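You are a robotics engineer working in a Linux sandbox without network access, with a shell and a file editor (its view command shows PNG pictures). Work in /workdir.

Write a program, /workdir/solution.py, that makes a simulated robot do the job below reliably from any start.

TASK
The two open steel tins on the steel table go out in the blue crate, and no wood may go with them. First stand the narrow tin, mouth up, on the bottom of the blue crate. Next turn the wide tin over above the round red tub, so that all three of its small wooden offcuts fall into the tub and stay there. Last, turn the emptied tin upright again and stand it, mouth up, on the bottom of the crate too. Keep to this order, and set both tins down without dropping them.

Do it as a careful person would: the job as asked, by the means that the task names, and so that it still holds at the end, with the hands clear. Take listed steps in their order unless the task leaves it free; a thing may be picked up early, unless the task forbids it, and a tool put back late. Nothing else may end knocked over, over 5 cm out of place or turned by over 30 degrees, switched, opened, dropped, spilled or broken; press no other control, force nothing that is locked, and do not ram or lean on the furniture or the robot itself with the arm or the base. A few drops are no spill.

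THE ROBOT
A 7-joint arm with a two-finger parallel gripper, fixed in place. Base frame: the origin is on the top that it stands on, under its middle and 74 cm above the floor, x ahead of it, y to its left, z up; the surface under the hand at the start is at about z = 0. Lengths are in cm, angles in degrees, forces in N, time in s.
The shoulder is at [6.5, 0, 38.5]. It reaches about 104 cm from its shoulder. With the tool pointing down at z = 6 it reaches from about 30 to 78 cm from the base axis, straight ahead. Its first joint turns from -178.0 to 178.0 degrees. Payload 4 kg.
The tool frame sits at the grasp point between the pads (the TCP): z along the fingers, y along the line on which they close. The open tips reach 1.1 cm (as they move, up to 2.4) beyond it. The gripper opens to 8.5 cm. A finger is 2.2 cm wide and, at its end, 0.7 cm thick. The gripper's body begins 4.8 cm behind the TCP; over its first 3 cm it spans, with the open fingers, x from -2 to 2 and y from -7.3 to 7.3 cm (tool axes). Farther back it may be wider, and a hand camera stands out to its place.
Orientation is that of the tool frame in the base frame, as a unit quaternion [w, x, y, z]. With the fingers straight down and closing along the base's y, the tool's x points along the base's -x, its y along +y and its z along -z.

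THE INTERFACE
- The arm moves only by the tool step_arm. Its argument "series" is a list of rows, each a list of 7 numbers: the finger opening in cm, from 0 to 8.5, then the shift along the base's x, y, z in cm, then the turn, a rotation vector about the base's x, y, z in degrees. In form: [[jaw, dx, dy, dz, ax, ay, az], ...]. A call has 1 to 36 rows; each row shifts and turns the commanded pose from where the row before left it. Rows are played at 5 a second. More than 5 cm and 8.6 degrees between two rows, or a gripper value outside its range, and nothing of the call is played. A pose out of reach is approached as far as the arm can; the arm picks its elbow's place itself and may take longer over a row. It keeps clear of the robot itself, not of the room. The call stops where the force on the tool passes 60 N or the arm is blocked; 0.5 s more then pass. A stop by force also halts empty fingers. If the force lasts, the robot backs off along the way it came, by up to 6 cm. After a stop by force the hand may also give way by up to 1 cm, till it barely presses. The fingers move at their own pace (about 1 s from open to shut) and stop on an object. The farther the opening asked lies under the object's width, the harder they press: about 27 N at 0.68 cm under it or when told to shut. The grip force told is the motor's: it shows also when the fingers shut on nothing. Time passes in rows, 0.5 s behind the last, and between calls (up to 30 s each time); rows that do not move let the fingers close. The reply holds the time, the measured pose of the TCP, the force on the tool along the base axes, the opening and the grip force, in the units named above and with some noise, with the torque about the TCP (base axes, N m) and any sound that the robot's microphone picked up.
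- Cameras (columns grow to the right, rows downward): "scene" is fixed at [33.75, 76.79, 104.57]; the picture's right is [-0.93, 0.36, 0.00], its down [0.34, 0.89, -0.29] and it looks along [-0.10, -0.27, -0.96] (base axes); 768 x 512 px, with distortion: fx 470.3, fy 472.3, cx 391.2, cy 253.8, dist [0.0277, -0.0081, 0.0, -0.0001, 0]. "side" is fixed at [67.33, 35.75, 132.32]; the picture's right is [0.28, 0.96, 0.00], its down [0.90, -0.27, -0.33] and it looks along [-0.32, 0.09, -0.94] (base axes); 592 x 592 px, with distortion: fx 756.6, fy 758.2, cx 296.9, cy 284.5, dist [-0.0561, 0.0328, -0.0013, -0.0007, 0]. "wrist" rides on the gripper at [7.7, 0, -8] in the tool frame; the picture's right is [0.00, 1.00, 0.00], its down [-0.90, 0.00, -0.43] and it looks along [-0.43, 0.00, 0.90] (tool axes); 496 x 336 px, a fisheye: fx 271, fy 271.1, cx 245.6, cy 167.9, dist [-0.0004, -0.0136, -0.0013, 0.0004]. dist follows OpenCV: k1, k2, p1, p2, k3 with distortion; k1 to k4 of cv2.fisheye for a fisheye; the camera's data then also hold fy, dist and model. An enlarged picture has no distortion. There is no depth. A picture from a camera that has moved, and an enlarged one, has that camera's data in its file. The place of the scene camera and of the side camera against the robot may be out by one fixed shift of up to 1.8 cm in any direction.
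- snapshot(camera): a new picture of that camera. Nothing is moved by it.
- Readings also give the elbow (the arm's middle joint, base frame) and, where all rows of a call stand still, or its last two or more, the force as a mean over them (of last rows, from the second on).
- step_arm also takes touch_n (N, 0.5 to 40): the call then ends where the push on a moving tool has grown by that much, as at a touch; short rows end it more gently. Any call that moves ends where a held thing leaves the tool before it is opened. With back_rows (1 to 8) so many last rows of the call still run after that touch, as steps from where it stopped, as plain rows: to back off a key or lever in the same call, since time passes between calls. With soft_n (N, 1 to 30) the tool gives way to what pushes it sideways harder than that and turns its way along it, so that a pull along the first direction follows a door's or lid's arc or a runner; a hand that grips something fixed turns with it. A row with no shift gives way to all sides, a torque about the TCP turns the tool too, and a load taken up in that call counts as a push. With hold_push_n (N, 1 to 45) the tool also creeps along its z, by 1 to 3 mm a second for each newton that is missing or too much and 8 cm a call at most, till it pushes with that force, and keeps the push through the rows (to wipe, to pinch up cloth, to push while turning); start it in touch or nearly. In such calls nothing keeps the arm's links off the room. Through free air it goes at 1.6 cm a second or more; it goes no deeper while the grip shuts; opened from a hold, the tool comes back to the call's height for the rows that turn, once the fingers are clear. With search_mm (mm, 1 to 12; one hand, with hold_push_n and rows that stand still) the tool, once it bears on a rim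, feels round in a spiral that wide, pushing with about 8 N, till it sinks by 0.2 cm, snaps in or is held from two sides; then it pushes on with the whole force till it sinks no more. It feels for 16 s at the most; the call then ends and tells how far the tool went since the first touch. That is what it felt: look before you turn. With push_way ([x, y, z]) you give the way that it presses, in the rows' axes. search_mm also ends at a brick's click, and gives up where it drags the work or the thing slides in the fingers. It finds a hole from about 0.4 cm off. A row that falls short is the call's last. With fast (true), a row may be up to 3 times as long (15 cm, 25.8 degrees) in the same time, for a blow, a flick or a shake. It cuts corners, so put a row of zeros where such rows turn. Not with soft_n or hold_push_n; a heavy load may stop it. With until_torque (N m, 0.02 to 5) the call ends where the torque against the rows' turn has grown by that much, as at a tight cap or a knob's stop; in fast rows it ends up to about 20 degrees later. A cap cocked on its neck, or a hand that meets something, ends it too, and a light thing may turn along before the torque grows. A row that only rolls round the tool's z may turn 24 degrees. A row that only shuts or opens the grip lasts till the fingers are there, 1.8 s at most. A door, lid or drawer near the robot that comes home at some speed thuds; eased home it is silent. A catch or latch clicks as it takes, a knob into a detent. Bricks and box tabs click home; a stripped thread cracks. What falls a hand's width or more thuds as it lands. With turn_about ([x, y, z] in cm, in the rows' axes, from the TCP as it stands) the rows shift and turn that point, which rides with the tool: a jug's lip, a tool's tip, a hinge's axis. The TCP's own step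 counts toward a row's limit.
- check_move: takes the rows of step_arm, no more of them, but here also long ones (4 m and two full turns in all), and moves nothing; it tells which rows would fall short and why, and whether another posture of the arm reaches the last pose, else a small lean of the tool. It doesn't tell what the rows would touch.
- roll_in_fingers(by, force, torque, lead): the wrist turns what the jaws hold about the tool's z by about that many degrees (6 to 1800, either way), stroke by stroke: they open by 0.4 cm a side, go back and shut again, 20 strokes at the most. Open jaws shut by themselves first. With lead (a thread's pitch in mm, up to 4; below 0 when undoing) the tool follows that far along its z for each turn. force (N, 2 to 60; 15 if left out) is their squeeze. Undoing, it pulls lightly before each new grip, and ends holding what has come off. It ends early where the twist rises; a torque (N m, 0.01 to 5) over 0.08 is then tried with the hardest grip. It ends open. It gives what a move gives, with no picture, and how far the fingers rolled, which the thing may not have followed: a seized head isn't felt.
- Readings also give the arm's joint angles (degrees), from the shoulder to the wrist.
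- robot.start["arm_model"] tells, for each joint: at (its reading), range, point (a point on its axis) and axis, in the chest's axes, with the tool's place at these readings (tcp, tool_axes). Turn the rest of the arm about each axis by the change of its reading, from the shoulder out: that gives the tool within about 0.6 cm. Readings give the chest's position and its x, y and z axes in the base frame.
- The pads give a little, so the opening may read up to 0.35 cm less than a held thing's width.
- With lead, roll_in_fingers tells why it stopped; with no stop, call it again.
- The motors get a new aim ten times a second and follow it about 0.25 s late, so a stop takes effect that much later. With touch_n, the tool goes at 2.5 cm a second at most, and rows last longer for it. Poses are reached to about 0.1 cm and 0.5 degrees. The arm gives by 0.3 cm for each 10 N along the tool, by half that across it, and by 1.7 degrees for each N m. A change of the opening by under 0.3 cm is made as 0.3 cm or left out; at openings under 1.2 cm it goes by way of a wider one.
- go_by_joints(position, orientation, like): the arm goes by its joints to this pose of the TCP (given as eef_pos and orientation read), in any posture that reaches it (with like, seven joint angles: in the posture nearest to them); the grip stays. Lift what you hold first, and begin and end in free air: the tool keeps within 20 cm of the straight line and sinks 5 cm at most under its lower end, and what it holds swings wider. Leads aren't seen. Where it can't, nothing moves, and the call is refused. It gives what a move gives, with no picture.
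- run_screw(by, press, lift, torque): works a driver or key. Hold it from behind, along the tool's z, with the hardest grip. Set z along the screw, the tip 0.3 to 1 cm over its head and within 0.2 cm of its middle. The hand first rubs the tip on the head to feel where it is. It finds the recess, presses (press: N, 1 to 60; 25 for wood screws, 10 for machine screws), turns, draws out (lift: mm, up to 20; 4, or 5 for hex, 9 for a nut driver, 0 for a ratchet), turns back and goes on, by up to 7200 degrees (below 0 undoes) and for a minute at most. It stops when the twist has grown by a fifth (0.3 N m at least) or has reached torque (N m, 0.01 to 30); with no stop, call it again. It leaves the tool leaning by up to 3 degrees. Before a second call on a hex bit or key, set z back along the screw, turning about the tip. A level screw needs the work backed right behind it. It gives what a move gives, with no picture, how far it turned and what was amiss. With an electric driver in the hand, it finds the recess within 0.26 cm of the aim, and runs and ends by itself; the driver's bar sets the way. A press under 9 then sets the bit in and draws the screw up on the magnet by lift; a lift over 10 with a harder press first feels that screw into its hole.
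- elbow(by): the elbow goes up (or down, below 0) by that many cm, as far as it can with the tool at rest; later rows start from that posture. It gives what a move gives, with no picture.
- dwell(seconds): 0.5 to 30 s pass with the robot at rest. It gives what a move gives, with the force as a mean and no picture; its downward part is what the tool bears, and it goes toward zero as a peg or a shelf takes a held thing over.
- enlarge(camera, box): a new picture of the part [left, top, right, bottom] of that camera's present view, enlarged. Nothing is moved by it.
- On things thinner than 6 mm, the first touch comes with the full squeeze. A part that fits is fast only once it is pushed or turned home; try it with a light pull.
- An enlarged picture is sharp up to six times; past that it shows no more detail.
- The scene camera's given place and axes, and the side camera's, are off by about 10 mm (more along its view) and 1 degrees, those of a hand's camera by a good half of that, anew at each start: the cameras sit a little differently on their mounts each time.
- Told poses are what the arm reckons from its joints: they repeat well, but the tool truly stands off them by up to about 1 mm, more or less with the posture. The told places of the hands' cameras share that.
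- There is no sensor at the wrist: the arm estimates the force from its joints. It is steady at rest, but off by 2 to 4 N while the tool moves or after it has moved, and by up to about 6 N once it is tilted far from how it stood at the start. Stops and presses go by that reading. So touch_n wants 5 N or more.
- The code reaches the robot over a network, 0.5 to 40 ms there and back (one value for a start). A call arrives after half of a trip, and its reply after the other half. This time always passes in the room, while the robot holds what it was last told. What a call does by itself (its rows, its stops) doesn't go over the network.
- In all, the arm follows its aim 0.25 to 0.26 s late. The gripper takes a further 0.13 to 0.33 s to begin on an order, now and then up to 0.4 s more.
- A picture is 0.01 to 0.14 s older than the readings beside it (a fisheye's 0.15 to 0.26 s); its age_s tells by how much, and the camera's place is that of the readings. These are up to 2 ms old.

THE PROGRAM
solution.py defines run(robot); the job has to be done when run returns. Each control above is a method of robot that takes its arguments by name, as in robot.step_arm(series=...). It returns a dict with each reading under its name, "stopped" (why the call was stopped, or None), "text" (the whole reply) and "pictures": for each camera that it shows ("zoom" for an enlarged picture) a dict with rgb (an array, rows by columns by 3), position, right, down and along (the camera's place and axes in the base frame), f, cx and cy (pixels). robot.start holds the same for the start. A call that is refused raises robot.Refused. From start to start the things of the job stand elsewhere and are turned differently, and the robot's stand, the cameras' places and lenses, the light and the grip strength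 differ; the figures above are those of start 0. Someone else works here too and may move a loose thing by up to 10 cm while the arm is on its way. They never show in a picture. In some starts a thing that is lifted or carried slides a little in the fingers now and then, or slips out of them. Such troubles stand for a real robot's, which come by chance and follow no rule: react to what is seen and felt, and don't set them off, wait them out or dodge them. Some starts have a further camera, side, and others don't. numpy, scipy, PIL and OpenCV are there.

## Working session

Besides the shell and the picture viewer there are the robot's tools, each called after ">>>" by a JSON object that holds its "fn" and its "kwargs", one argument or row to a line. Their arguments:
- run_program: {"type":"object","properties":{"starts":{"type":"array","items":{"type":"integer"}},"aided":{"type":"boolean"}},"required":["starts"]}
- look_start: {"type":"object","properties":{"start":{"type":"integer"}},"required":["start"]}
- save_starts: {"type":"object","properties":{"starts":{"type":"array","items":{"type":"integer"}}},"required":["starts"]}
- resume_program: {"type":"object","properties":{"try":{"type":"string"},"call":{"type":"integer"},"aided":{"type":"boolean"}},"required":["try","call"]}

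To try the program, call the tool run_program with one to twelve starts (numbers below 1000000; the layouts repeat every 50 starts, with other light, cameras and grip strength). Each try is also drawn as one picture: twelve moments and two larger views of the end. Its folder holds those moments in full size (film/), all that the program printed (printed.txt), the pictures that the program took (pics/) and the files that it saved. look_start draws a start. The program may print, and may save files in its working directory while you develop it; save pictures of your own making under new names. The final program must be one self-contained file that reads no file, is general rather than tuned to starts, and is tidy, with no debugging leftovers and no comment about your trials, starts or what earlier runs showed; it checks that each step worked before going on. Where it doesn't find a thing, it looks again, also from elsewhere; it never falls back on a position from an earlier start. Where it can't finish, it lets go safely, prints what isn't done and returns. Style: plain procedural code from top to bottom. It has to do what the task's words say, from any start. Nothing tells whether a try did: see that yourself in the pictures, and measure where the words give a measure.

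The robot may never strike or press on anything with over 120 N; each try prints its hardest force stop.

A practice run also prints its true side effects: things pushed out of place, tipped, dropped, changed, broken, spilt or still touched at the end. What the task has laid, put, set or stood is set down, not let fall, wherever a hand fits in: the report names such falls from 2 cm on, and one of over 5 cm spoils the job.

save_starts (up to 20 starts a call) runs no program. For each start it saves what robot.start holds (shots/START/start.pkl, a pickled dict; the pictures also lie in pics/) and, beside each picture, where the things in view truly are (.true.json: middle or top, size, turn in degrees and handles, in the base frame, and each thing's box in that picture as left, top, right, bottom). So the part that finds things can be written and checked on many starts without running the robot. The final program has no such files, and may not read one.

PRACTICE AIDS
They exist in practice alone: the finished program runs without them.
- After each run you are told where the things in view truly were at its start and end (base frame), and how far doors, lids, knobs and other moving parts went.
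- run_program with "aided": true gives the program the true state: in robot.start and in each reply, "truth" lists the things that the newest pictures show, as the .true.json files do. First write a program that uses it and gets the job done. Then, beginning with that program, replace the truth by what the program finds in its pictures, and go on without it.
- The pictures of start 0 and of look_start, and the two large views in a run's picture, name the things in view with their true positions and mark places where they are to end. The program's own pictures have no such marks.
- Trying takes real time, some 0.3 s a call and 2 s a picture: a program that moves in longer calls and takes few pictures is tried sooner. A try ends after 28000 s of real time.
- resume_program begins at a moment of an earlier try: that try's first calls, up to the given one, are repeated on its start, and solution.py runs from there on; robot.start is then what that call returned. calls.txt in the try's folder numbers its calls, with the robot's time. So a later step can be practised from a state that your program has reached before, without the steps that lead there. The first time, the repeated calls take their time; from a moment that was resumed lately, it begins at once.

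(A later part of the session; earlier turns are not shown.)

View /workdir/pics/m0.png

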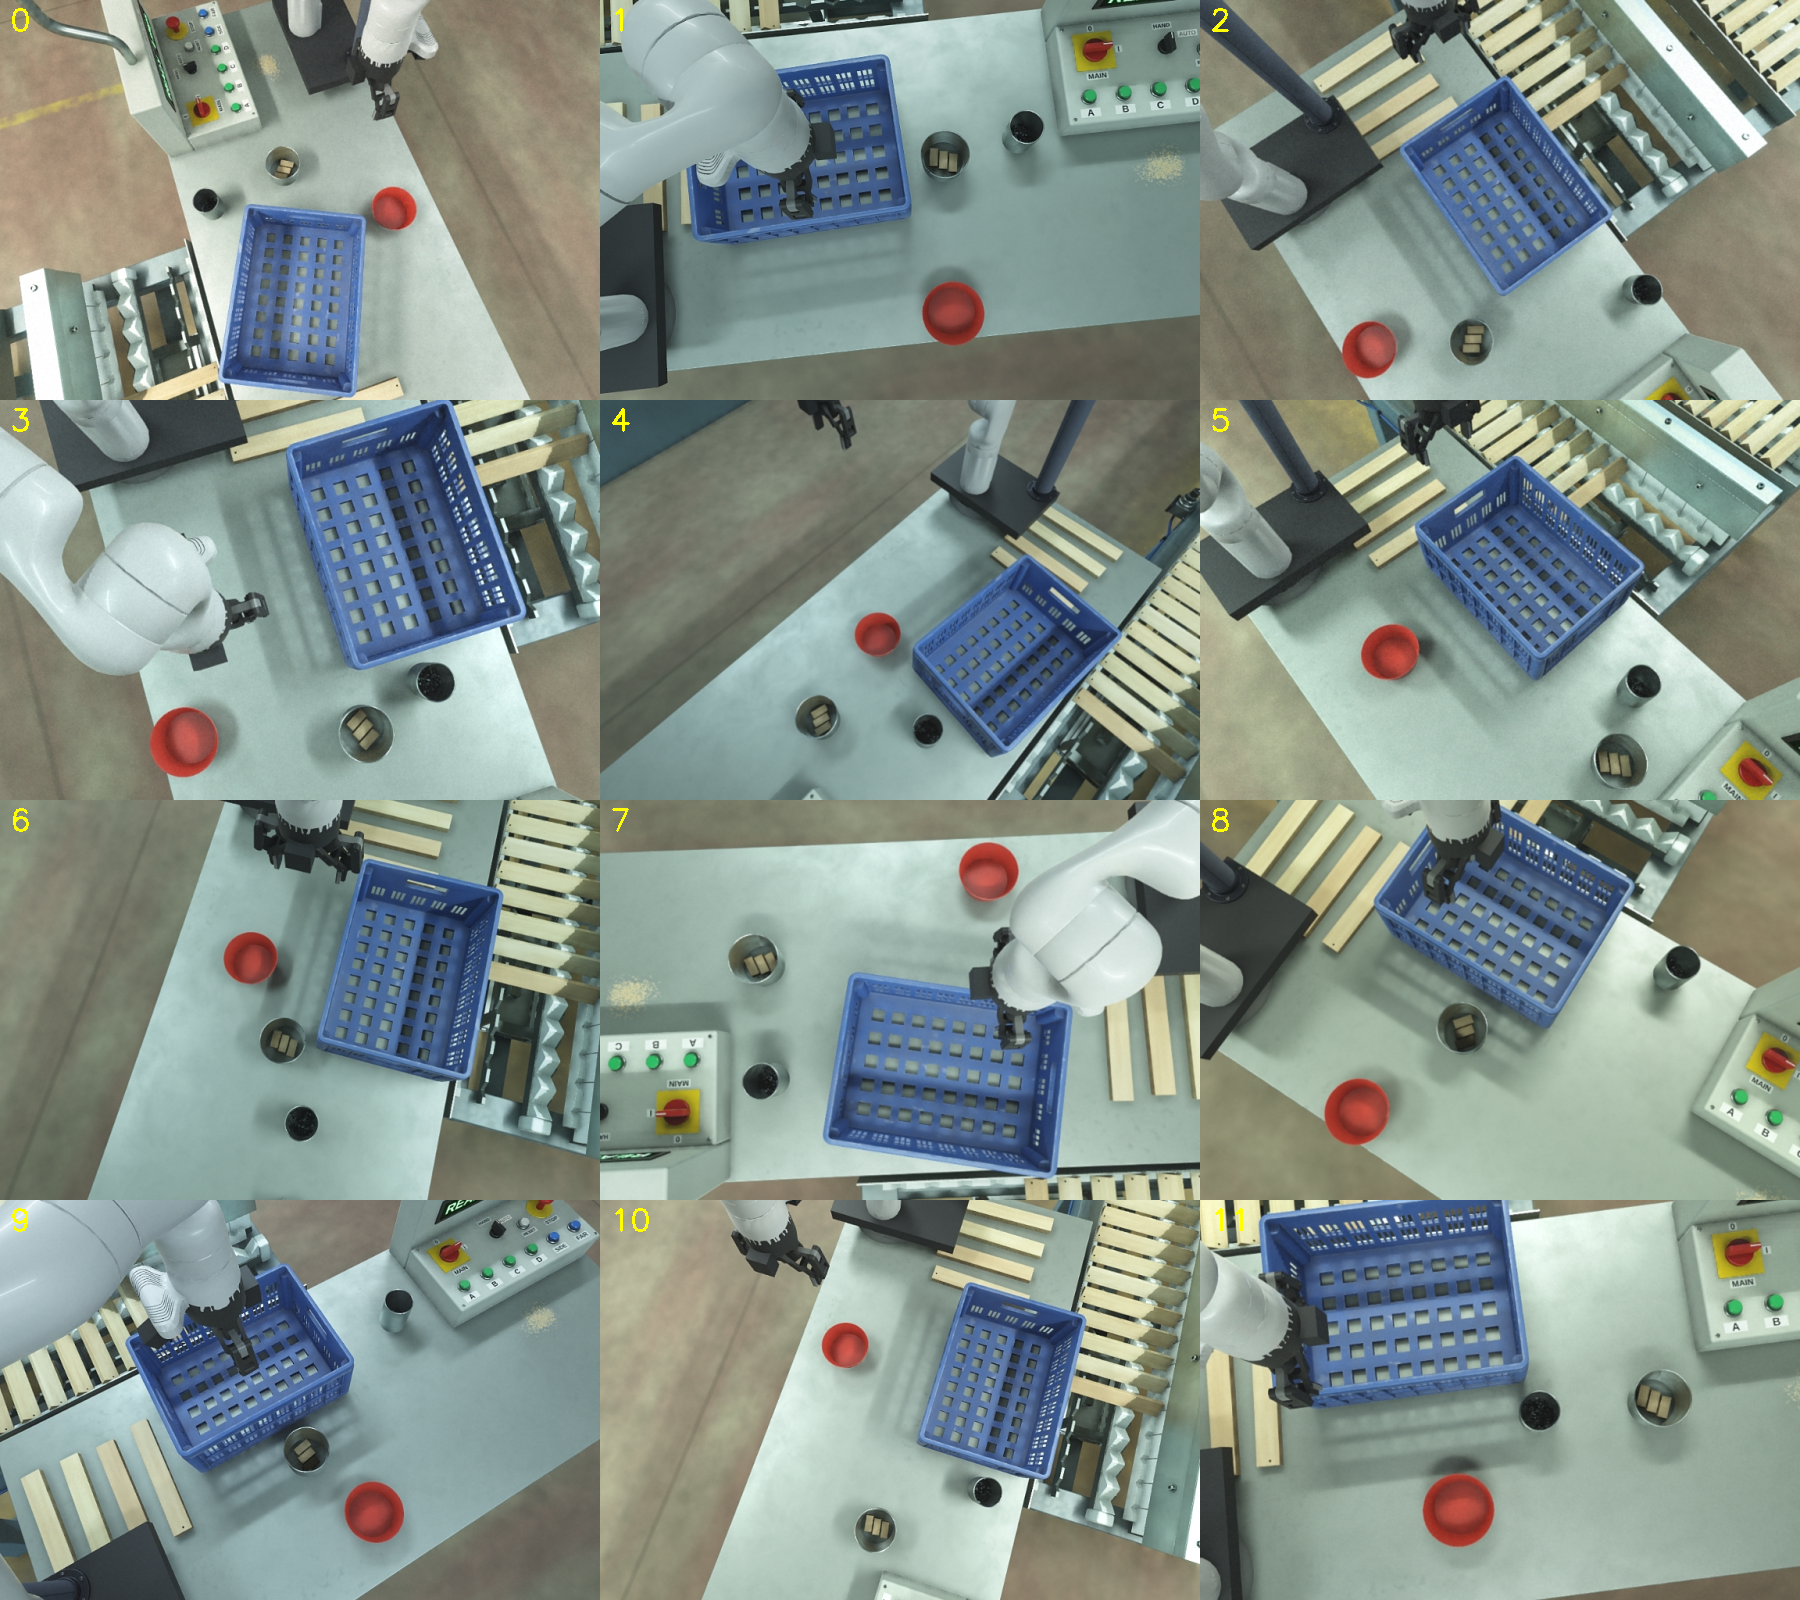

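View /workdir/pics/m12.png

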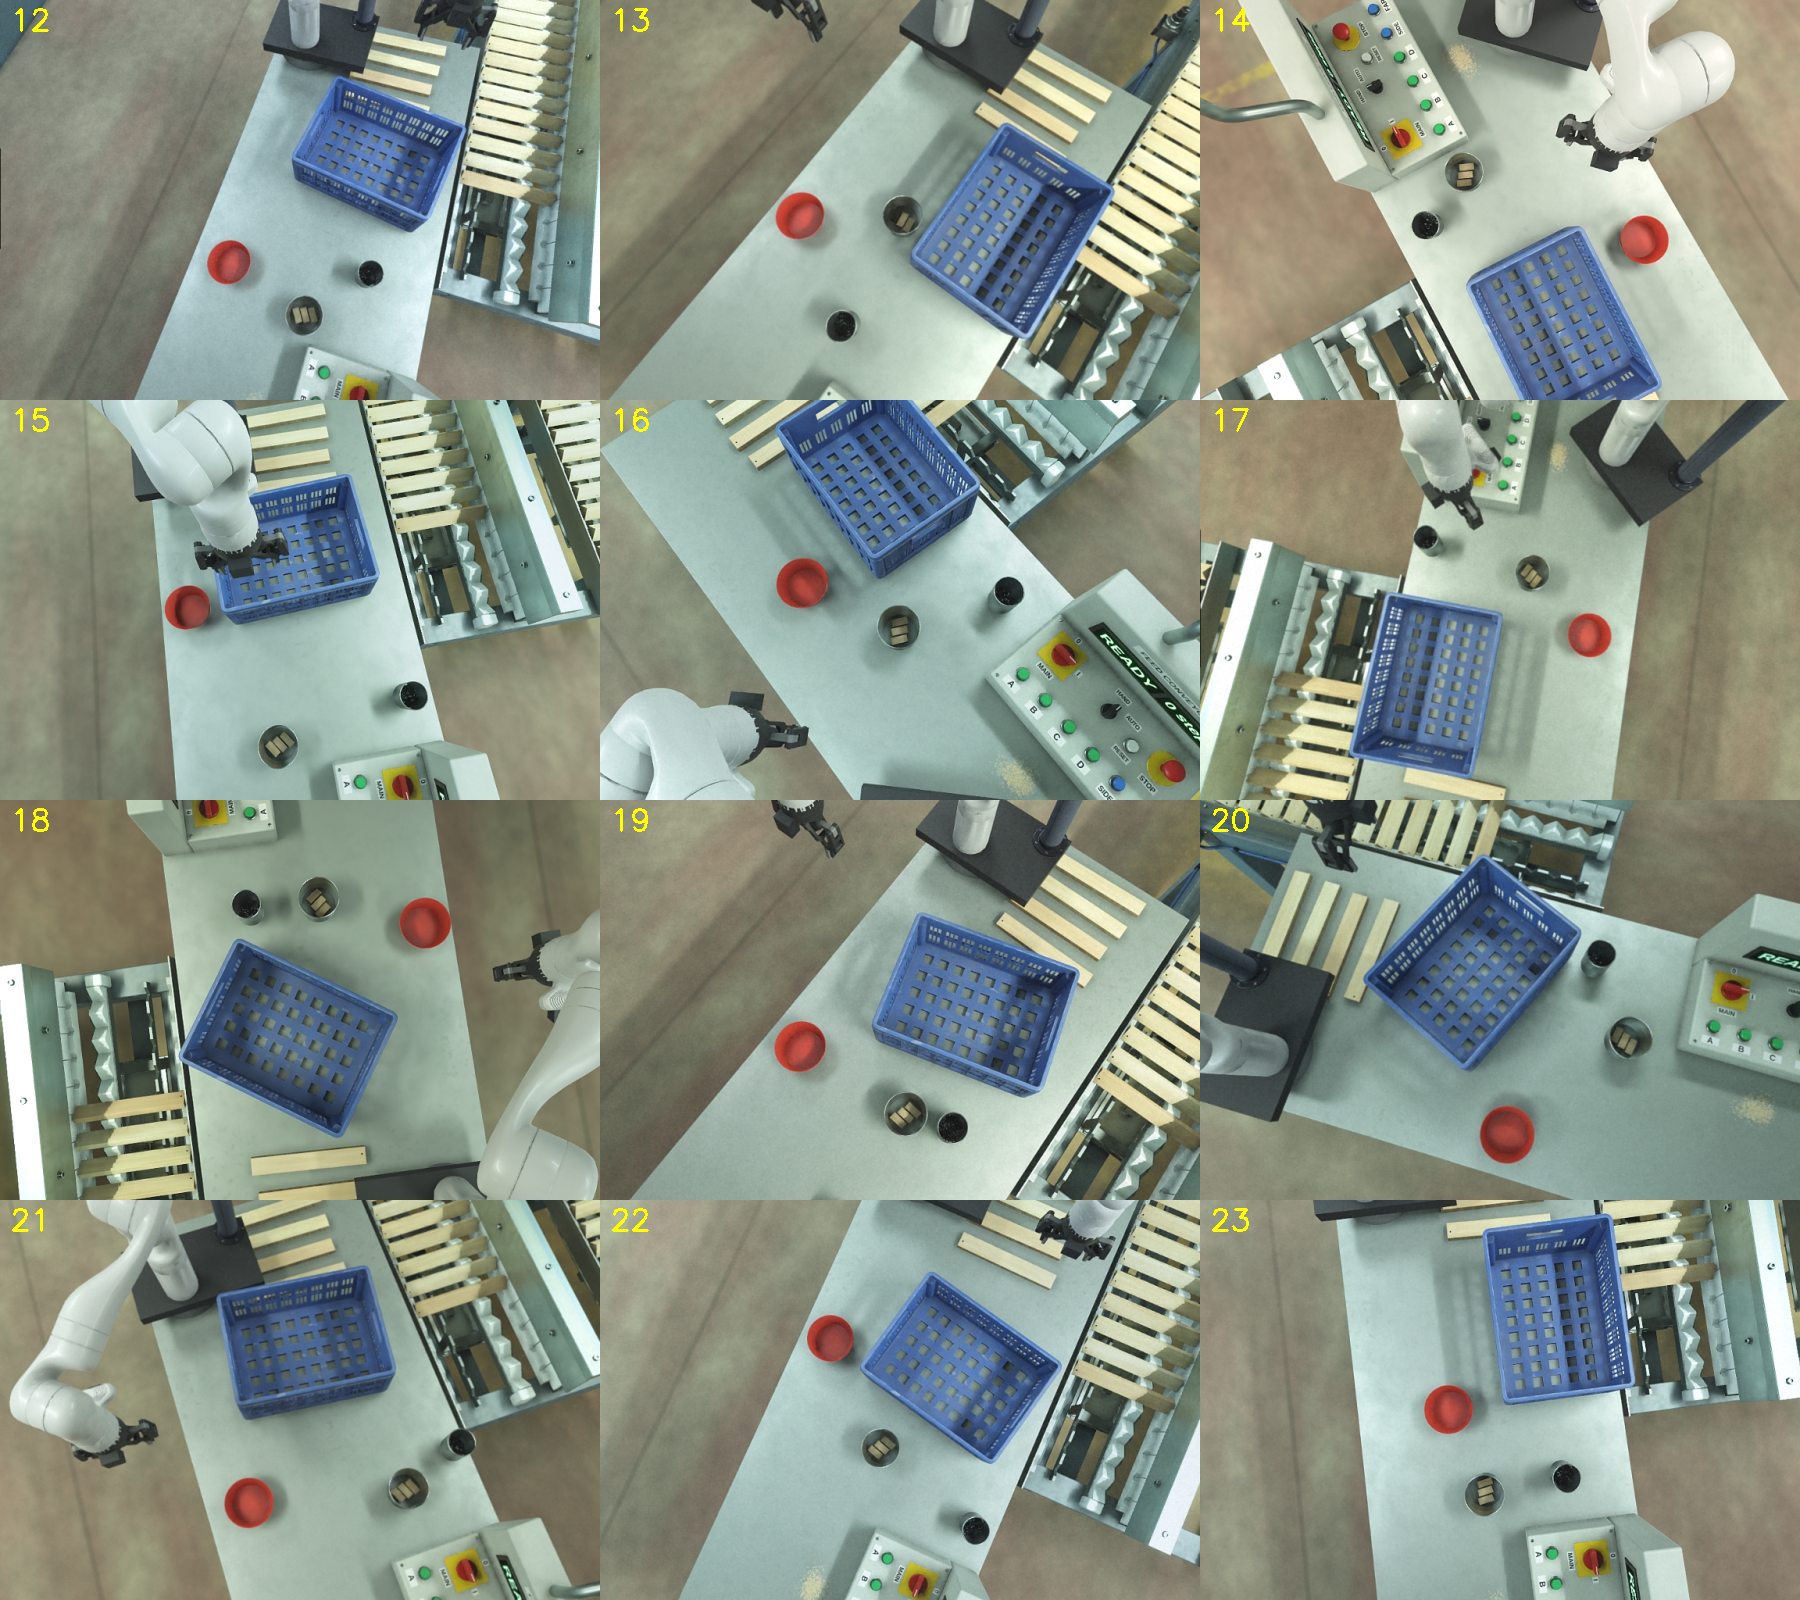

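```bash
cd /workdir; cat > solution.py <<'E'
import numpy as np, time, pickle
from scipy.spatial.transform import Rotation as Rot
def pose(r):
    w,x,y,z=r['orientation']
    return np.array(r['eef_pos'],float),Rot.from_quat([x,y,z,w])
def rows_to(r,p,R,jaw,step=4,ang=7):
    p0,R0=pose(r); d=np.array(p)-p0; v=np.degrees((R*R0.inv()).as_rotvec())
    n=int(max(np.linalg.norm(d)/step,np.linalg.norm(v)/ang))+1
    return [[jaw,*(d/n),*(v/n)]]*n
def run(robot):
    r=robot.start
    T={t['name']:t for t in r['truth']} if isinstance(r['truth'],list) else r['truth']
    print(r['truth'])
    down=Rot.from_quat([0,1,0,0])
    W=np.array([26.7,39.6,0]);N=np.array([49.9,43.4,0])
    rows=rows_to(r,W+[3,0,18],down,8.5)
    print(robot.check_move(series=rows))
    t=time.time(); r=robot.step_arm(series=rows); print(time.time()-t,r['text'],list(r), list(r['pictures']))
    r=robot.snapshot(camera='wrist'); print(r['text'],list(r))
    r=robot.step_arm(series=rows_to(r,N+[3,0,20],down,8.5)); print(r['text'])
    r=robot.snapshot(camera='wrist')
    z=robot.enlarge(camera='wrist',box=[150,60,350,260]); print(z['text'],{k:v for k,v in z['pictures']['zoom'].items() if k!='rgb'},z['pictures']['zoom']['rgb'].shape)
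    print(robot.check_move(series=[[8.5,30,30,0,0,0,0],[8.5,0,0,0,0,0,170],[8.5,0,0,0,0,0,170]])['text'])
    r=robot.step_arm(series=rows_to(r,[25,50,25],Rot.from_rotvec([0,-80,0],degrees=True)*down,0)); print(r['text'])
    r=robot.snapshot(camera='wrist')
    z=robot.enlarge(camera='scene',box=[330,120,600,300])
    z=robot.enlarge(camera='side',box=[100,100,400,400])
E
```

```text
(no output)
```

>>> {"fn": "run_program", "kwargs": {
  "starts": [0],
  "aided": true
}}

```text
start 0: the program crashed; ended at 2 s after 3 calls; force stops 0; side effects: none; picture: runs/003_start0/film.png
truly, at the start (base frame, cm): screw tin middle [49.9, 43.4, 4.5], turned 12.0 degrees; good crate top [34.8, 75.0, 1.2], turned -116.0 degrees; offcut tin middle [26.7, 39.6, 3.8], turned 148.0 degrees; red kit tub middle [1.6, 62.1, 2.5], turned -158.0 degrees; beech offcut middle [28.2, 41.1, 1.1], turned 148.0 degrees; beech offcut middle [26.7, 39.6, 1.1], turned 148.0 degrees; beech offcut middle [25.2, 38.1, 1.1], turned 148.0 degrees
truly, at the end (base frame, cm): screw tin middle [49.9, 43.4, 4.5], turned 12.0 degrees; good crate top [34.8, 75.0, 1.2], turned -116.0 degrees; offcut tin middle [26.7, 39.6, 3.8], turned 148.0 degrees; red kit tub middle [1.6, 62.1, 2.5], turned -158.0 degrees; beech offcut middle [28.2, 41.1, 1.1], turned 148.0 degrees; beech offcut middle [26.7, 39.6, 1.1], turned 148.0 degrees; beech offcut middle [25.2, 38.1, 1.1], turned 148.0 degrees; lane A step key middle [34.0, 19.5, 9.5], slid to -0.0 (shut 0.0, open 0.5); main switch middle [43.5, 17.0, 10.0], turned to 90.0 degrees (shut 0.0, open 90.0); lane B step key middle [34.0, 12.5, 9.5], slid to -0.0 (shut 0.0, open 0.5); lane C step key middle [34.0, 5.5, 9.5],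 slid to -0.0 (shut 0.0, open 0.5); blue crate middle [34.8, 75.0, 8.5], turned -116.0 degrees; mode switch middle [42.8, 2.5, 9.9], turned to 0.0 degrees (shut 0.0, open 60.0); lane D step key middle [34.0, -1.5, 9.5], slid to -0.0 (shut 0.0, open 0.5)
truly, parts that move: lane A step key slides from 0 (shut) to 5 (open) mm: -0 at the start, -0 to -0 on the way, -0 at the end; main switch turns from 0 (shut) to 90 (open) degrees: 90 at the start, 90 to 90 on the way, 90 at the end; lane B step key slides from 0 (shut) to 5 (open) mm: -0 at the start, -0 to -0 on the way, -0 at the end; lane C step key slides from 0 (shut) to 5 (open) mm: -0 at the start, -0 to -0 on the way, -0 at the end; mode switch turns from 0 (shut) to 60 (open) degrees: 0 at the start, 0 to 0 on the way, 0 at the end; lane D step key slides from 0 (shut) to 5 (open) mm: -0 at the start, -0 to -0 on the way, -0 at the end
ffcut', 'centre': [25.2, 38.1, 1.1], 'size': [4.0, 1.8, 1.4], 'yaw': 148.0, 'tilt': 0, 'foot_top_z': [0.4, 1.8]}]
{'stopped': None, 'text': 'every row is in reach', 'every row is in reach': '', 'truth': [{'name': 'screw tin', 'centre': [49.9, 43.4, 4.5], 'size': [7.0, 6.8, 9.0], 'yaw': 12.0, 'tilt': 0, 'foot_top_z': [0.0, 9.0]}, {'name': 'good crate', 'top': [34.8, 75.0, 1.2], 'size': [36.2, 26.2], 'yaw': -116.0}, {'name': 'offcut tin', 'centre': [26.7, 39.6, 3.8], 'size': [10.0, 9.8, 7.5], 'yaw': 148.0, 'tilt': 0, 'foot_top_z': [0.0, 7.5]}, {'name': 'red kit tub', 'centre': [1.6, 62.1, 2.5], 'size': [12.4, 12.1, 5.1], 'yaw': -158.0, 'tilt': 0, 'foot_top_z': [0.0, 5.1]}, {'name': 'beech offcut', 'centre': [28.2, 41.1, 1.1], 'size': [4.0, 1.8, 1.4], 'yaw': 148.0, 'tilt': 0, 'foot_top_z': [0.4, 1.8]}, {'name': 'beech offcut', 'centre': [26.7, 39.6, 1.1], 'size': [4.0, 1.8, 1.4],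 'yaw': 148.0, 'tilt': 0, 'foot_top_z': [0.4, 1.8]}, {'name': 'beech offcut', 'centre': [25.2, 38.1, 1.1], 'size': [4.0, 1.8, 1.4], 'yaw': 148.0, 'tilt': 0, 'foot_top_z': [0.4, 1.8]}], 'pictures': {}}
1.184938669204712 time_s: 2.1
eef_pos: [29.76, 39.57, 17.97]
orientation: [-0.002, -0.001, 1.0, -0.001]
ft_force: [-0.6, 0.5, 0.3]
ft_torque: [-0.12, -0.03, -0.1]
opening: 8.52
grasp_force: 0.1
joint angles: [58.1, 36.7, -1.0, 101.1, 0.8, 42.4, 120.5]
elbow: [19.79, 21.11, 72.2]
joints allow a turn about the tool's z of: [350.0, -110.0]
chest position: [-0.0, -0.02, 38.5]
chest axes: [[1.0, 0.0, 0.0], [0.0, 1.0, 0.0], [0.0, 0.0, 1.0]] ['stopped', 'text', 'time_s', 'eef_pos', 'orientation', 'ft_force', 'ft_torque', 'opening', 'grasp_force', 'joint angles', 'elbow', "joints allow a turn about the tool's z of", 'chest position', 'chest axes', 'truth', 'pictures'] []
taken ['stopped', 'text', 'taken', 'truth', 'pictures']
Traceback (most recent call last):
  File "solution.py", line 20, in run
    r=robot.step_arm(series=rows_to(r,N+[3,0,20],down,8.5)); print(r['text'])
                            ~~~~~~~^^^^^^^^^^^^^^^^^^^^^^^
  File "solution.py", line 7, in rows_to
    p0,R0=pose(r); d=np.array(p)-p0; v=np.degrees((R*R0.inv()).as_rotvec())
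          ~~~~^^^
  File "solution.py", line 4, in pose
    w,x,y,z=r['orientation']
            ~^^^^^^^^^^^^^^^
KeyError: 'orientation'
```

```bash
cd /workdir; sed -i "s/r=robot.snapshot(camera='wrist'); print(r\['text'\],list(r))/robot.snapshot(camera='wrist')/; s/r=robot.snapshot/robot.snapshot/; s/    print(r\['truth'\])//; s/print(robot.check_move(series=rows))//" solution.py; ls -R runs | head -40
```

```text
runs:
003_start0

runs/003_start0:
calls.txt
film
film.png
pics
printed.txt
solution.py

runs/003_start0/film:
00_0s.png
01_0s.png
02_0s.png
03_0s.png
04_0s.png
05_0s.png
06_2s.png
07_2s.png
08_2s.png
09_2s.png
10_2s.png
11_2s.png

runs/003_start0/pics:
000_scene.json
000_scene.png
000_side.json
000_side.png
000_wrist.json
000_wrist.png
003_wrist.json
003_wrist.png
```

>>> {"fn": "run_program", "kwargs": {
  "starts": [0]
}}

```text
start 0: the program crashed; ended at 0 s after 0 calls; force stops 0; side effects: none; picture: runs/004_start0/film.png
truly, at the start (base frame, cm): screw tin middle [49.9, 43.4, 4.5], turned 12.0 degrees; good crate top [34.8, 75.0, 1.2], turned -116.0 degrees; offcut tin middle [26.7, 39.6, 3.8], turned 148.0 degrees; red kit tub middle [1.6, 62.1, 2.5], turned -158.0 degrees; beech offcut middle [28.2, 41.1, 1.1], turned 148.0 degrees; beech offcut middle [26.7, 39.6, 1.1], turned 148.0 degrees; beech offcut middle [25.2, 38.1, 1.1], turned 148.0 degrees
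truly, at the end (base frame, cm): screw tin middle [49.9, 43.4, 4.5], turned 12.0 degrees; good crate top [34.8, 75.0, 1.2], turned -116.0 degrees; offcut tin middle [26.7, 39.6, 3.8], turned 148.0 degrees; red kit tub middle [1.6, 62.1, 2.5], turned -158.0 degrees; beech offcut middle [28.2, 41.1, 1.1], turned 148.0 degrees; beech offcut middle [26.7, 39.6, 1.1], turned 148.0 degrees; beech offcut middle [25.2, 38.1, 1.1], turned 148.0 degrees
Traceback (most recent call last):
  File "solution.py", line 12, in run
    T={t['name']:t for t in r['truth']} if isinstance(r['truth'],list) else r['truth']
                                                      ~^^^^^^^^^
KeyError: 'truth'
```

>>> {"fn": "run_program", "kwargs": {
  "starts": [0],
  "aided": true
}}

```text
start 0: the program ran to its end; ended at 9 s after 10 calls; force stops 0; side effects: none; picture: runs/005_start0/film.png
truly, at the start (base frame, cm): screw tin middle [49.9, 43.4, 4.5], turned 12.0 degrees; good crate top [34.8, 75.0, 1.2], turned -116.0 degrees; offcut tin middle [26.7, 39.6, 3.8], turned 148.0 degrees; red kit tub middle [1.6, 62.1, 2.5], turned -158.0 degrees; beech offcut middle [28.2, 41.1, 1.1], turned 148.0 degrees; beech offcut middle [26.7, 39.6, 1.1], turned 148.0 degrees; beech offcut middle [25.2, 38.1, 1.1], turned 148.0 degrees
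truly, at the end (base frame, cm): screw tin middle [49.9, 43.4, 4.5], turned 12.0 degrees; good crate top [34.8, 75.0, 1.2], turned -116.0 degrees; offcut tin middle [26.7, 39.6, 3.8], turned 148.0 degrees; red kit tub middle [1.6, 62.1, 2.5], turned -158.0 degrees; beech offcut middle [28.2, 41.1, 1.1], turned 148.0 degrees; beech offcut middle [26.7, 39.6, 1.1], turned 148.0 degrees; beech offcut middle [25.2, 38.1, 1.1], turned 148.0 degrees; blue crate middle [34.8, 75.0, 8.5], turned -116.0 degrees; lane A step key middle [34.0, 19.5, 9.5], slid to -0.0 (shut 0.0, open 0.5); main switch middle [43.5, 17.0, 10.0], turned to 90.0 degrees (shut 0.0, open 90.0); lane B step key middle [34.0, 12.5, 9.5], slid to -0.0 (shut 0.0, open 0.5)
truly, parts that move: lane A step key slides from 0 (shut) to 5 (open) mm: -0 at the start, -0 to -0 on the way, -0 at the end; main switch turns from 0 (shut) to 90 (open) degrees: 90 at the start, 90 to 90 on the way, 90 at the end; lane B step key slides from 0 (shut) to 5 (open) mm: -0 at the start, -0 to -0 on the way, -0 at the end; lane C step key slides from 0 (shut) to 5 (open) mm: -0 at the start, -0 to -0 on the way, -0 at the end; mode switch turns from 0 (shut) to 60 (open) degrees: 0 at the start, 0 to 0 on the way, 0 at the end; lane D step key slides from 0 (shut) to 5 (open) mm: -0 at the start, -0 to -0 on the way, -0 at the end
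1.469606876373291 time_s: 2.1
eef_pos: [29.76, 39.57, 17.97]
orientation: [-0.002, -0.001, 1.0, -0.001]
ft_force: [-0.6, 0.5, 0.3]
ft_torque: [-0.12, -0.03, -0.1]
opening: 8.52
grasp_force: 0.1
joint angles: [58.1, 36.7, -1.0, 101.1, 0.8, 42.4, 120.5]
elbow: [19.79, 21.11, 72.2]
joints allow a turn about the tool's z of: [350.0, -110.0]
chest position: [-0.0, -0.02, 38.5]
chest axes: [[1.0, 0.0, 0.0], [0.0, 1.0, 0.0], [0.0, 0.0, 1.0]] ['stopped', 'text', 'time_s', 'eef_pos', 'orientation', 'ft_force', 'ft_torque', 'opening', 'grasp_force', 'joint angles', 'elbow', "joints allow a turn about the tool's z of", 'chest position', 'chest axes', 'truth', 'pictures'] []
time_s: 3.9
eef_pos: [52.87, 43.36, 19.99]
orientation: [-0.002, 0.0, 1.0, -0.001]
ft_force: [-0.3, 0.6, -0.1]
ft_torque: [0.03, -0.06, -0.01]
opening: 8.52
grasp_force: 0.0
joint angles: [42.7, 55.5, 0.1, 55.7, -0.1, 69.0, 137.4]
elbow: [31.89, 23.1, 62.31]
joints allow a turn about the tool's z of: [340.0, -50.0]
chest position: [-0.0, -0.02, 38.5]
chest axes: [[1.0, 0.0, 0.0], [0.0, 1.0, 0.0], [0.0, 0.0, 1.0]]
2.23 times; it has an f, cx and cy of its own {'position': array([45.15, 43.34, 27.91]), 'right': array([ 1.0e-04,  1.0e+00, -3.2e-03]), 'down': array([0.9039, 0.0013, 0.4277]), 'along': array([ 0.4277, -0.0029, -0.9039]), 'f': 603.7, 'cx': 235.7, 'cy': 269.5, 'age_s': 0.194} (496, 496, 3)
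would fall short: row 1, 2, 3 (row 1: joint 4 at its end (1 is at the shoulder); short by 33.6 cm and 0.0 degrees; no clear posture reaches the last pose from here)
time_s: 8.5
eef_pos: [25.02, 50.07, 25.15]
orientation: [0.646, -0.001, 0.764, 0.006]
ft_force: [-1.7, 0.5, 0.7]
ft_torque: [-0.03, -0.05, 0.11]
opening: 0.0
grasp_force: 22.2
joint angles: [105.9, 61.6, 4.9, 91.9, 72.1, 83.5, 26.6]
elbow: [-3.61, 35.81, 58.39]
joints allow a turn about the tool's z of: [40.0, -150.0]
chest position: [-0.0, -0.02, 38.5]
chest axes: [[1.0, 0.0001, 0.0], [-0.0001, 1.0, 0.0], [0.0, 0.0, 1.0]]
```

```bash
cd /workdir; ls runs/005_start0/pics; cat runs/005_start0/calls.txt | cut -c1-200; cat > mont.py <<'E'
import sys,cv2,numpy as np
def mont(files,out,cols=3,w=600,h=None):
    ims=[cv2.imread(f) if isinstance(f,str) else f for f in files]
    h=h or max(int(i.shape[0]*w/i.shape[1]) for i in ims)
    o=[]
    for i in ims:
        s=min(w/i.shape[1],h/i.shape[0]); j=cv2.resize(i,None,fx=s,fy=s,interpolation=cv2.INTER_AREA if s<1 else cv2.INTER_CUBIC)
        c=np.zeros((h,w,3),np.uint8); c[:j.shape[0],:j.shape[1]]=j[:h,:w]; o.append(c)
    while len(o)%cols: o.append(np.zeros((h,w,3),np.uint8))
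    cv2.imwrite(out,np.vstack([np.hstack(o[k:k+cols]) for k in range(0,len(o),cols)]))
if __name__=='__main__':
    mont(sys.argv[4:],sys.argv[1],int(sys.argv[2]),int(sys.argv[3]))
E
python3 mont.py pics/a.png 3 620 $(ls runs/005_start0/pics/*.png | grep -v 000_)
```

```text
000_scene.json
000_scene.png
000_side.json
000_side.png
000_wrist.json
000_wrist.png
002_wrist.json
002_wrist.png
004_wrist.json
004_wrist.png
005_zoom.json
005_zoom.png
009_wrist.json
009_wrist.png
010_zoom.json
010_zoom.png
011_zoom.json
011_zoom.png
1 2.1 s step_arm
2 2.1 s snapshot
3 3.9 s step_arm
4 3.9 s snapshot
5 3.9 s enlarge
6 3.9 s check_move
7 8.5 s step_arm
8 8.5 s snapshot
9 8.6 s enlarge
10 8.6 s enlarge
```

View /workdir/pics/a.png

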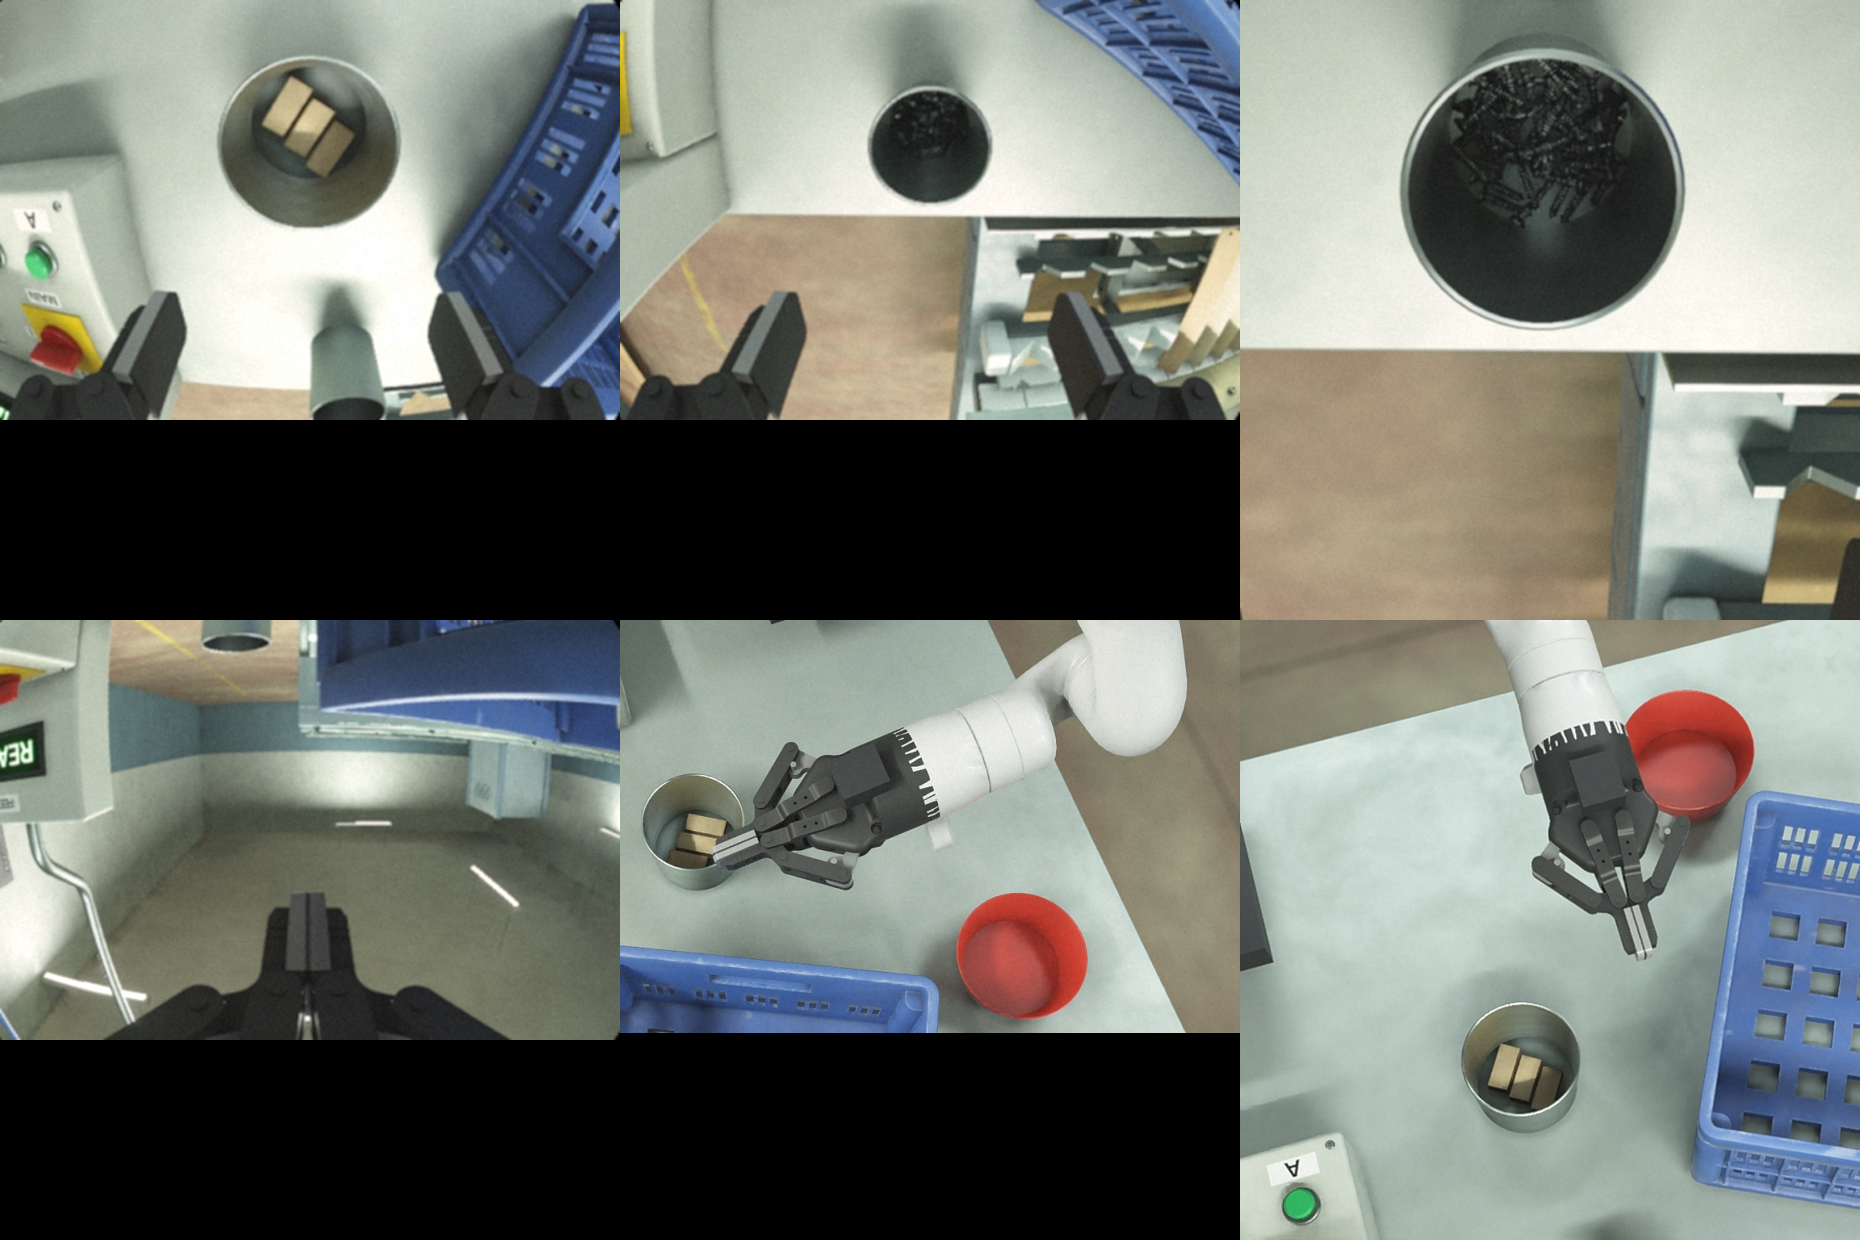

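View /workdir/runs/005_start0/film.png

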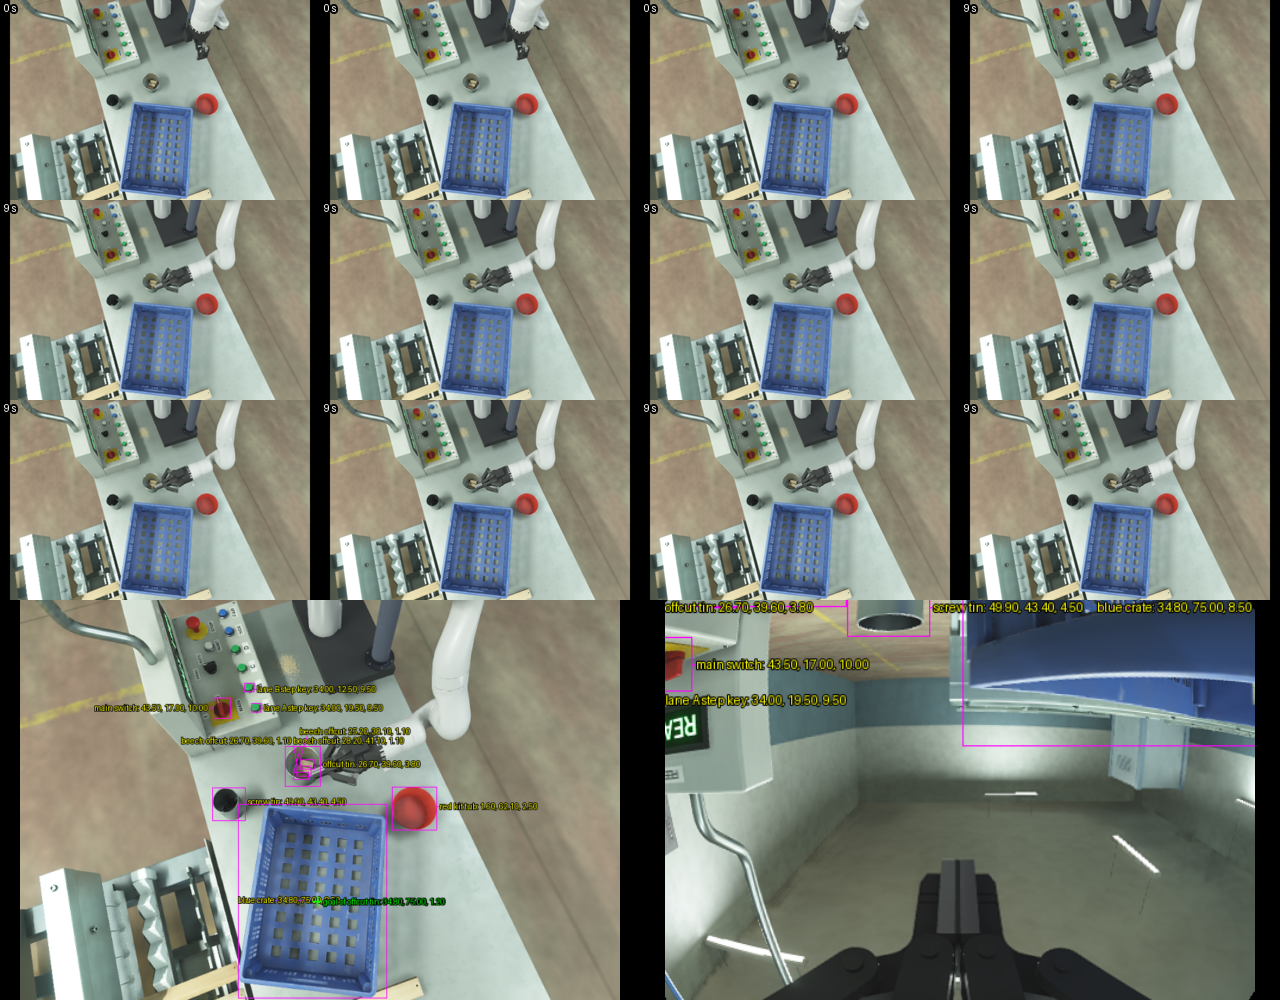

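```bash
cd /workdir; cat > geo.py <<'E'
import numpy as np, cv2, json, pickle
from scipy.spatial.transform import Rotation as Rot
def load(path):
    c=json.load(open(path.replace('.png','.json')))
    c={k:(np.array(v,float) if isinstance(v,list) else v) for k,v in c.items()}
    c['rgb']=cv2.imread(path)[:,:,::-1].copy(); return c
def proj(c,P):
    P=np.asarray(P,float); d=P-c['position']
    x,y,z=d@c['right'],d@c['down'],d@c['along']
    k=c.get('dist'); m=c.get('model')
    if m=='fisheye':
        r=np.hypot(x,y)+1e-9; t=np.arctan2(r,z); td=t*(1+k[0]*t**2+k[1]*t**4+k[2]*t**6+k[3]*t**8); u,v=x/r*td,y/r*td
    else:
        u,v=x/z,y/z
        if m=='radial':
            r2=u*u+v*v; s=1+k[0]*r2+k[1]*r2**2+k[4]*r2**3
            u,v=u*s+2*k[2]*u*v+k[3]*(r2+2*u*u), v*s+k[2]*(r2+2*v*v)+2*k[3]*u*v
    return np.stack([c['cx']+c['f']*u,c['cy']+c.get('fy',c['f'])*v],-1)
def rect(c,o,ex,ey,xr,yr,s,grid=5):
    xs=np.arange(xr[0],xr[1],1/s); ys=np.arange(yr[0],yr[1],1/s)
    P=np.array(o)+xs[None,:,None]*np.array(ex)+ys[:,None,None]*np.array(ey)
    uv=proj(c,P).astype(np.float32)
    im=cv2.remap(c['rgb'][:,:,::-1],uv[...,0],uv[...,1],cv2.INTER_LINEAR).copy()
    if grid:
        for x in range(int(np.ceil(xr[0]/grid))*grid,int(xr[1]),grid):
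            cv2.line(im,(int((x-xr[0])*s),0),(int((x-xr[0])*s),im.shape[0]),(0,255,255),1); cv2.putText(im,str(x),(int((x-xr[0])*s)+2,12),0,.45,(0,0,255),1)
        for y in range(int(np.ceil(yr[0]/grid))*grid,int(yr[1]),grid):
            cv2.line(im,(0,int((y-yr[0])*s)),(im.shape[1],int((y-yr[0])*s)),(0,255,255),1); cv2.putText(im,str(y),(2,int((y-yr[0])*s)-2),0,.45,(0,0,255),1)
    return im
E
cat > solution.py <<'E'
import numpy as np, time, pickle
from scipy.spatial.transform import Rotation as Rot
def pose(r):
    w,x,y,z=r['orientation']
    return np.array(r['eef_pos'],float),Rot.from_quat([x,y,z,w])
def go(robot,r,p,R,jaw,step=4,ang=7):
    p0,R0=pose(r); d=np.array(p)-p0; v=np.degrees((R*R0.inv()).as_rotvec())
    n=int(max(np.linalg.norm(d)/step,np.linalg.norm(v)/ang))+1
    r=robot.step_arm(series=[[jaw,*(d/n),*(v/n)]]*n+[[jaw,0,0,0,0,0,0]]*2)
    print(r['stopped'],r['eef_pos'],r['orientation'],r['joint angles'])
    return r
def run(robot):
    r=robot.start
    down=Rot.from_quat([0,1,0,0])
    cam=r['pictures']['side']
    p=np.array([35,48,35.]); v=cam['position']-(p-[12,0,0]); v/=np.linalg.norm(v)
    z=np.array([1.,0,0]); z-=v*(z@v); z/=np.linalg.norm(z)
    out=[]
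    for x,jaw in ((-v,8.5),(-v,0),(np.cross(z,v),0)):
        R=Rot.from_matrix(np.column_stack([x,np.cross(z,x),z]))
        r=go(robot,r,p,R,jaw)
        r=robot.step_arm(series=[[jaw,0,0,0,0,0,0]]*6)
        out.append((pose(r),robot.enlarge(camera='side',box=[200,10,560,370])['pictures']['zoom']))
    pickle.dump(out,open('hand.pkl','wb'))
    for p,ang in (([20,40,40],[90,0,0]),([25,45,25],[90,0,0])):
        z=np.array([.5,-.8,-.3]); z/=np.linalg.norm(z); x=np.array([0,0,1.]); x-=z*(x@z); x/=np.linalg.norm(x)
        R=Rot.from_matrix(np.column_stack([-x,np.cross(z,-x),z]))
        r=go(robot,r,p,R,8.5)
        robot.snapshot(camera='wrist')
E
```

```text
(no output)
```

>>> {"fn": "run_program", "kwargs": {
  "starts": [0],
  "aided": true
}}

```text
start 0: the program ran to its end; ended at 19 s after 13 calls; force stops 0; side effects: none; picture: runs/006_start0/film.png
truly, at the start (base frame, cm): screw tin middle [49.9, 43.4, 4.5], turned 12.0 degrees; good crate top [34.8, 75.0, 1.2], turned -116.0 degrees; offcut tin middle [26.7, 39.6, 3.8], turned 148.0 degrees; red kit tub middle [1.6, 62.1, 2.5], turned -158.0 degrees; beech offcut middle [28.2, 41.1, 1.1], turned 148.0 degrees; beech offcut middle [26.7, 39.6, 1.1], turned 148.0 degrees; beech offcut middle [25.2, 38.1, 1.1], turned 148.0 degrees
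truly, at the end (base frame, cm): screw tin middle [49.9, 43.4, 4.5], turned 12.0 degrees; good crate top [34.8, 75.0, 1.2], turned -116.0 degrees; offcut tin middle [26.7, 39.6, 3.8], turned 148.0 degrees; red kit tub middle [1.6, 62.1, 2.5], turned -158.0 degrees; beech offcut middle [28.2, 41.1, 1.1], turned 148.0 degrees; beech offcut middle [26.7, 39.6, 1.1], turned 148.0 degrees; beech offcut middle [25.2, 38.1, 1.1], turned 148.0 degrees; lane A step key middle [34.0, 19.5, 9.5], slid to -0.0 (shut 0.0, open 0.5); main switch middle [43.5, 17.0, 10.0], turned to 90.0 degrees (shut 0.0, open 90.0); lane B step key middle [34.0, 12.5, 9.5], slid to -0.0 (shut 0.0, open 0.5); blue crate middle [34.8, 75.0, 8.5], turned -116.0 degrees; lane C step key middle [34.0, 5.5, 9.5], slid to -0.0 (shut 0.0, open 0.5)
truly, parts that move: lane A step key slides from 0 (shut) to 5 (open) mm: -0 at the start, -0 to -0 on the way, -0 at the end; main switch turns from 0 (shut) to 90 (open) degrees: 90 at the start, 90 to 90 on the way, 90 at the end; lane B step key slides from 0 (shut) to 5 (open) mm: -0 at the start, -0 to -0 on the way, -0 at the end; lane C step key slides from 0 (shut) to 5 (open) mm: -0 at the start, -0 to -0 on the way, -0 at the end
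None [34.89, 47.95, 35.0] [0.54, 0.031, 0.839, 0.055] [93.1, 37.9, 6.2, 101.9, 74.9, 65.6, 36.7]
None [35.02, 48.06, 35.0] [0.543, 0.036, 0.838, 0.051] [93.1, 38.4, 6.2, 101.1, 74.5, 66.2, 37.0]
None [35.1, 48.07, 34.97] [0.42, -0.569, 0.617, -0.346] [88.2, 38.3, -0.9, 101.2, 77.3, 69.6, 125.9]
None [21.18, 40.68, 39.7] [0.529, 0.312, 0.728, -0.304] [108.8, 63.1, 43.3, 56.4, 23.1, 117.5, 68.4]
None [24.24, 44.34, 27.64] [0.52, 0.377, 0.712, -0.284] [103.5, 80.4, 56.3, 42.0, 4.0, 117.3, 64.3]
```

```bash
cd /workdir; ls runs/006_start0 runs/006_start0/pics; python3 - <<'E'
from geo import *
from mont import mont
import glob
f=glob.glob('runs/006_start0/**/hand.pkl',recursive=True)[0]
o=pickle.load(open(f,'rb'))
ims=[]
for k,((p,R),c) in enumerate(o):
    M=R.as_matrix()
    ims.append(rect(c,p,M[:,2],M[:,1] if k<2 else M[:,0],(-40,5),(-14,14),18))
mont(ims,'pics/a.png',2,810)
E
```

```text
runs/006_start0:
calls.txt
film
film.png
hand.pkl
pics
printed.txt
solution.py

runs/006_start0/pics:
000_scene.json
000_scene.png
000_side.json
000_side.png
000_wrist.json
000_wrist.png
003_zoom.json
003_zoom.png
007_zoom.json
007_zoom.png
011_zoom.json
011_zoom.png
014_wrist.json
014_wrist.png
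016_wrist.json
016_wrist.png
```

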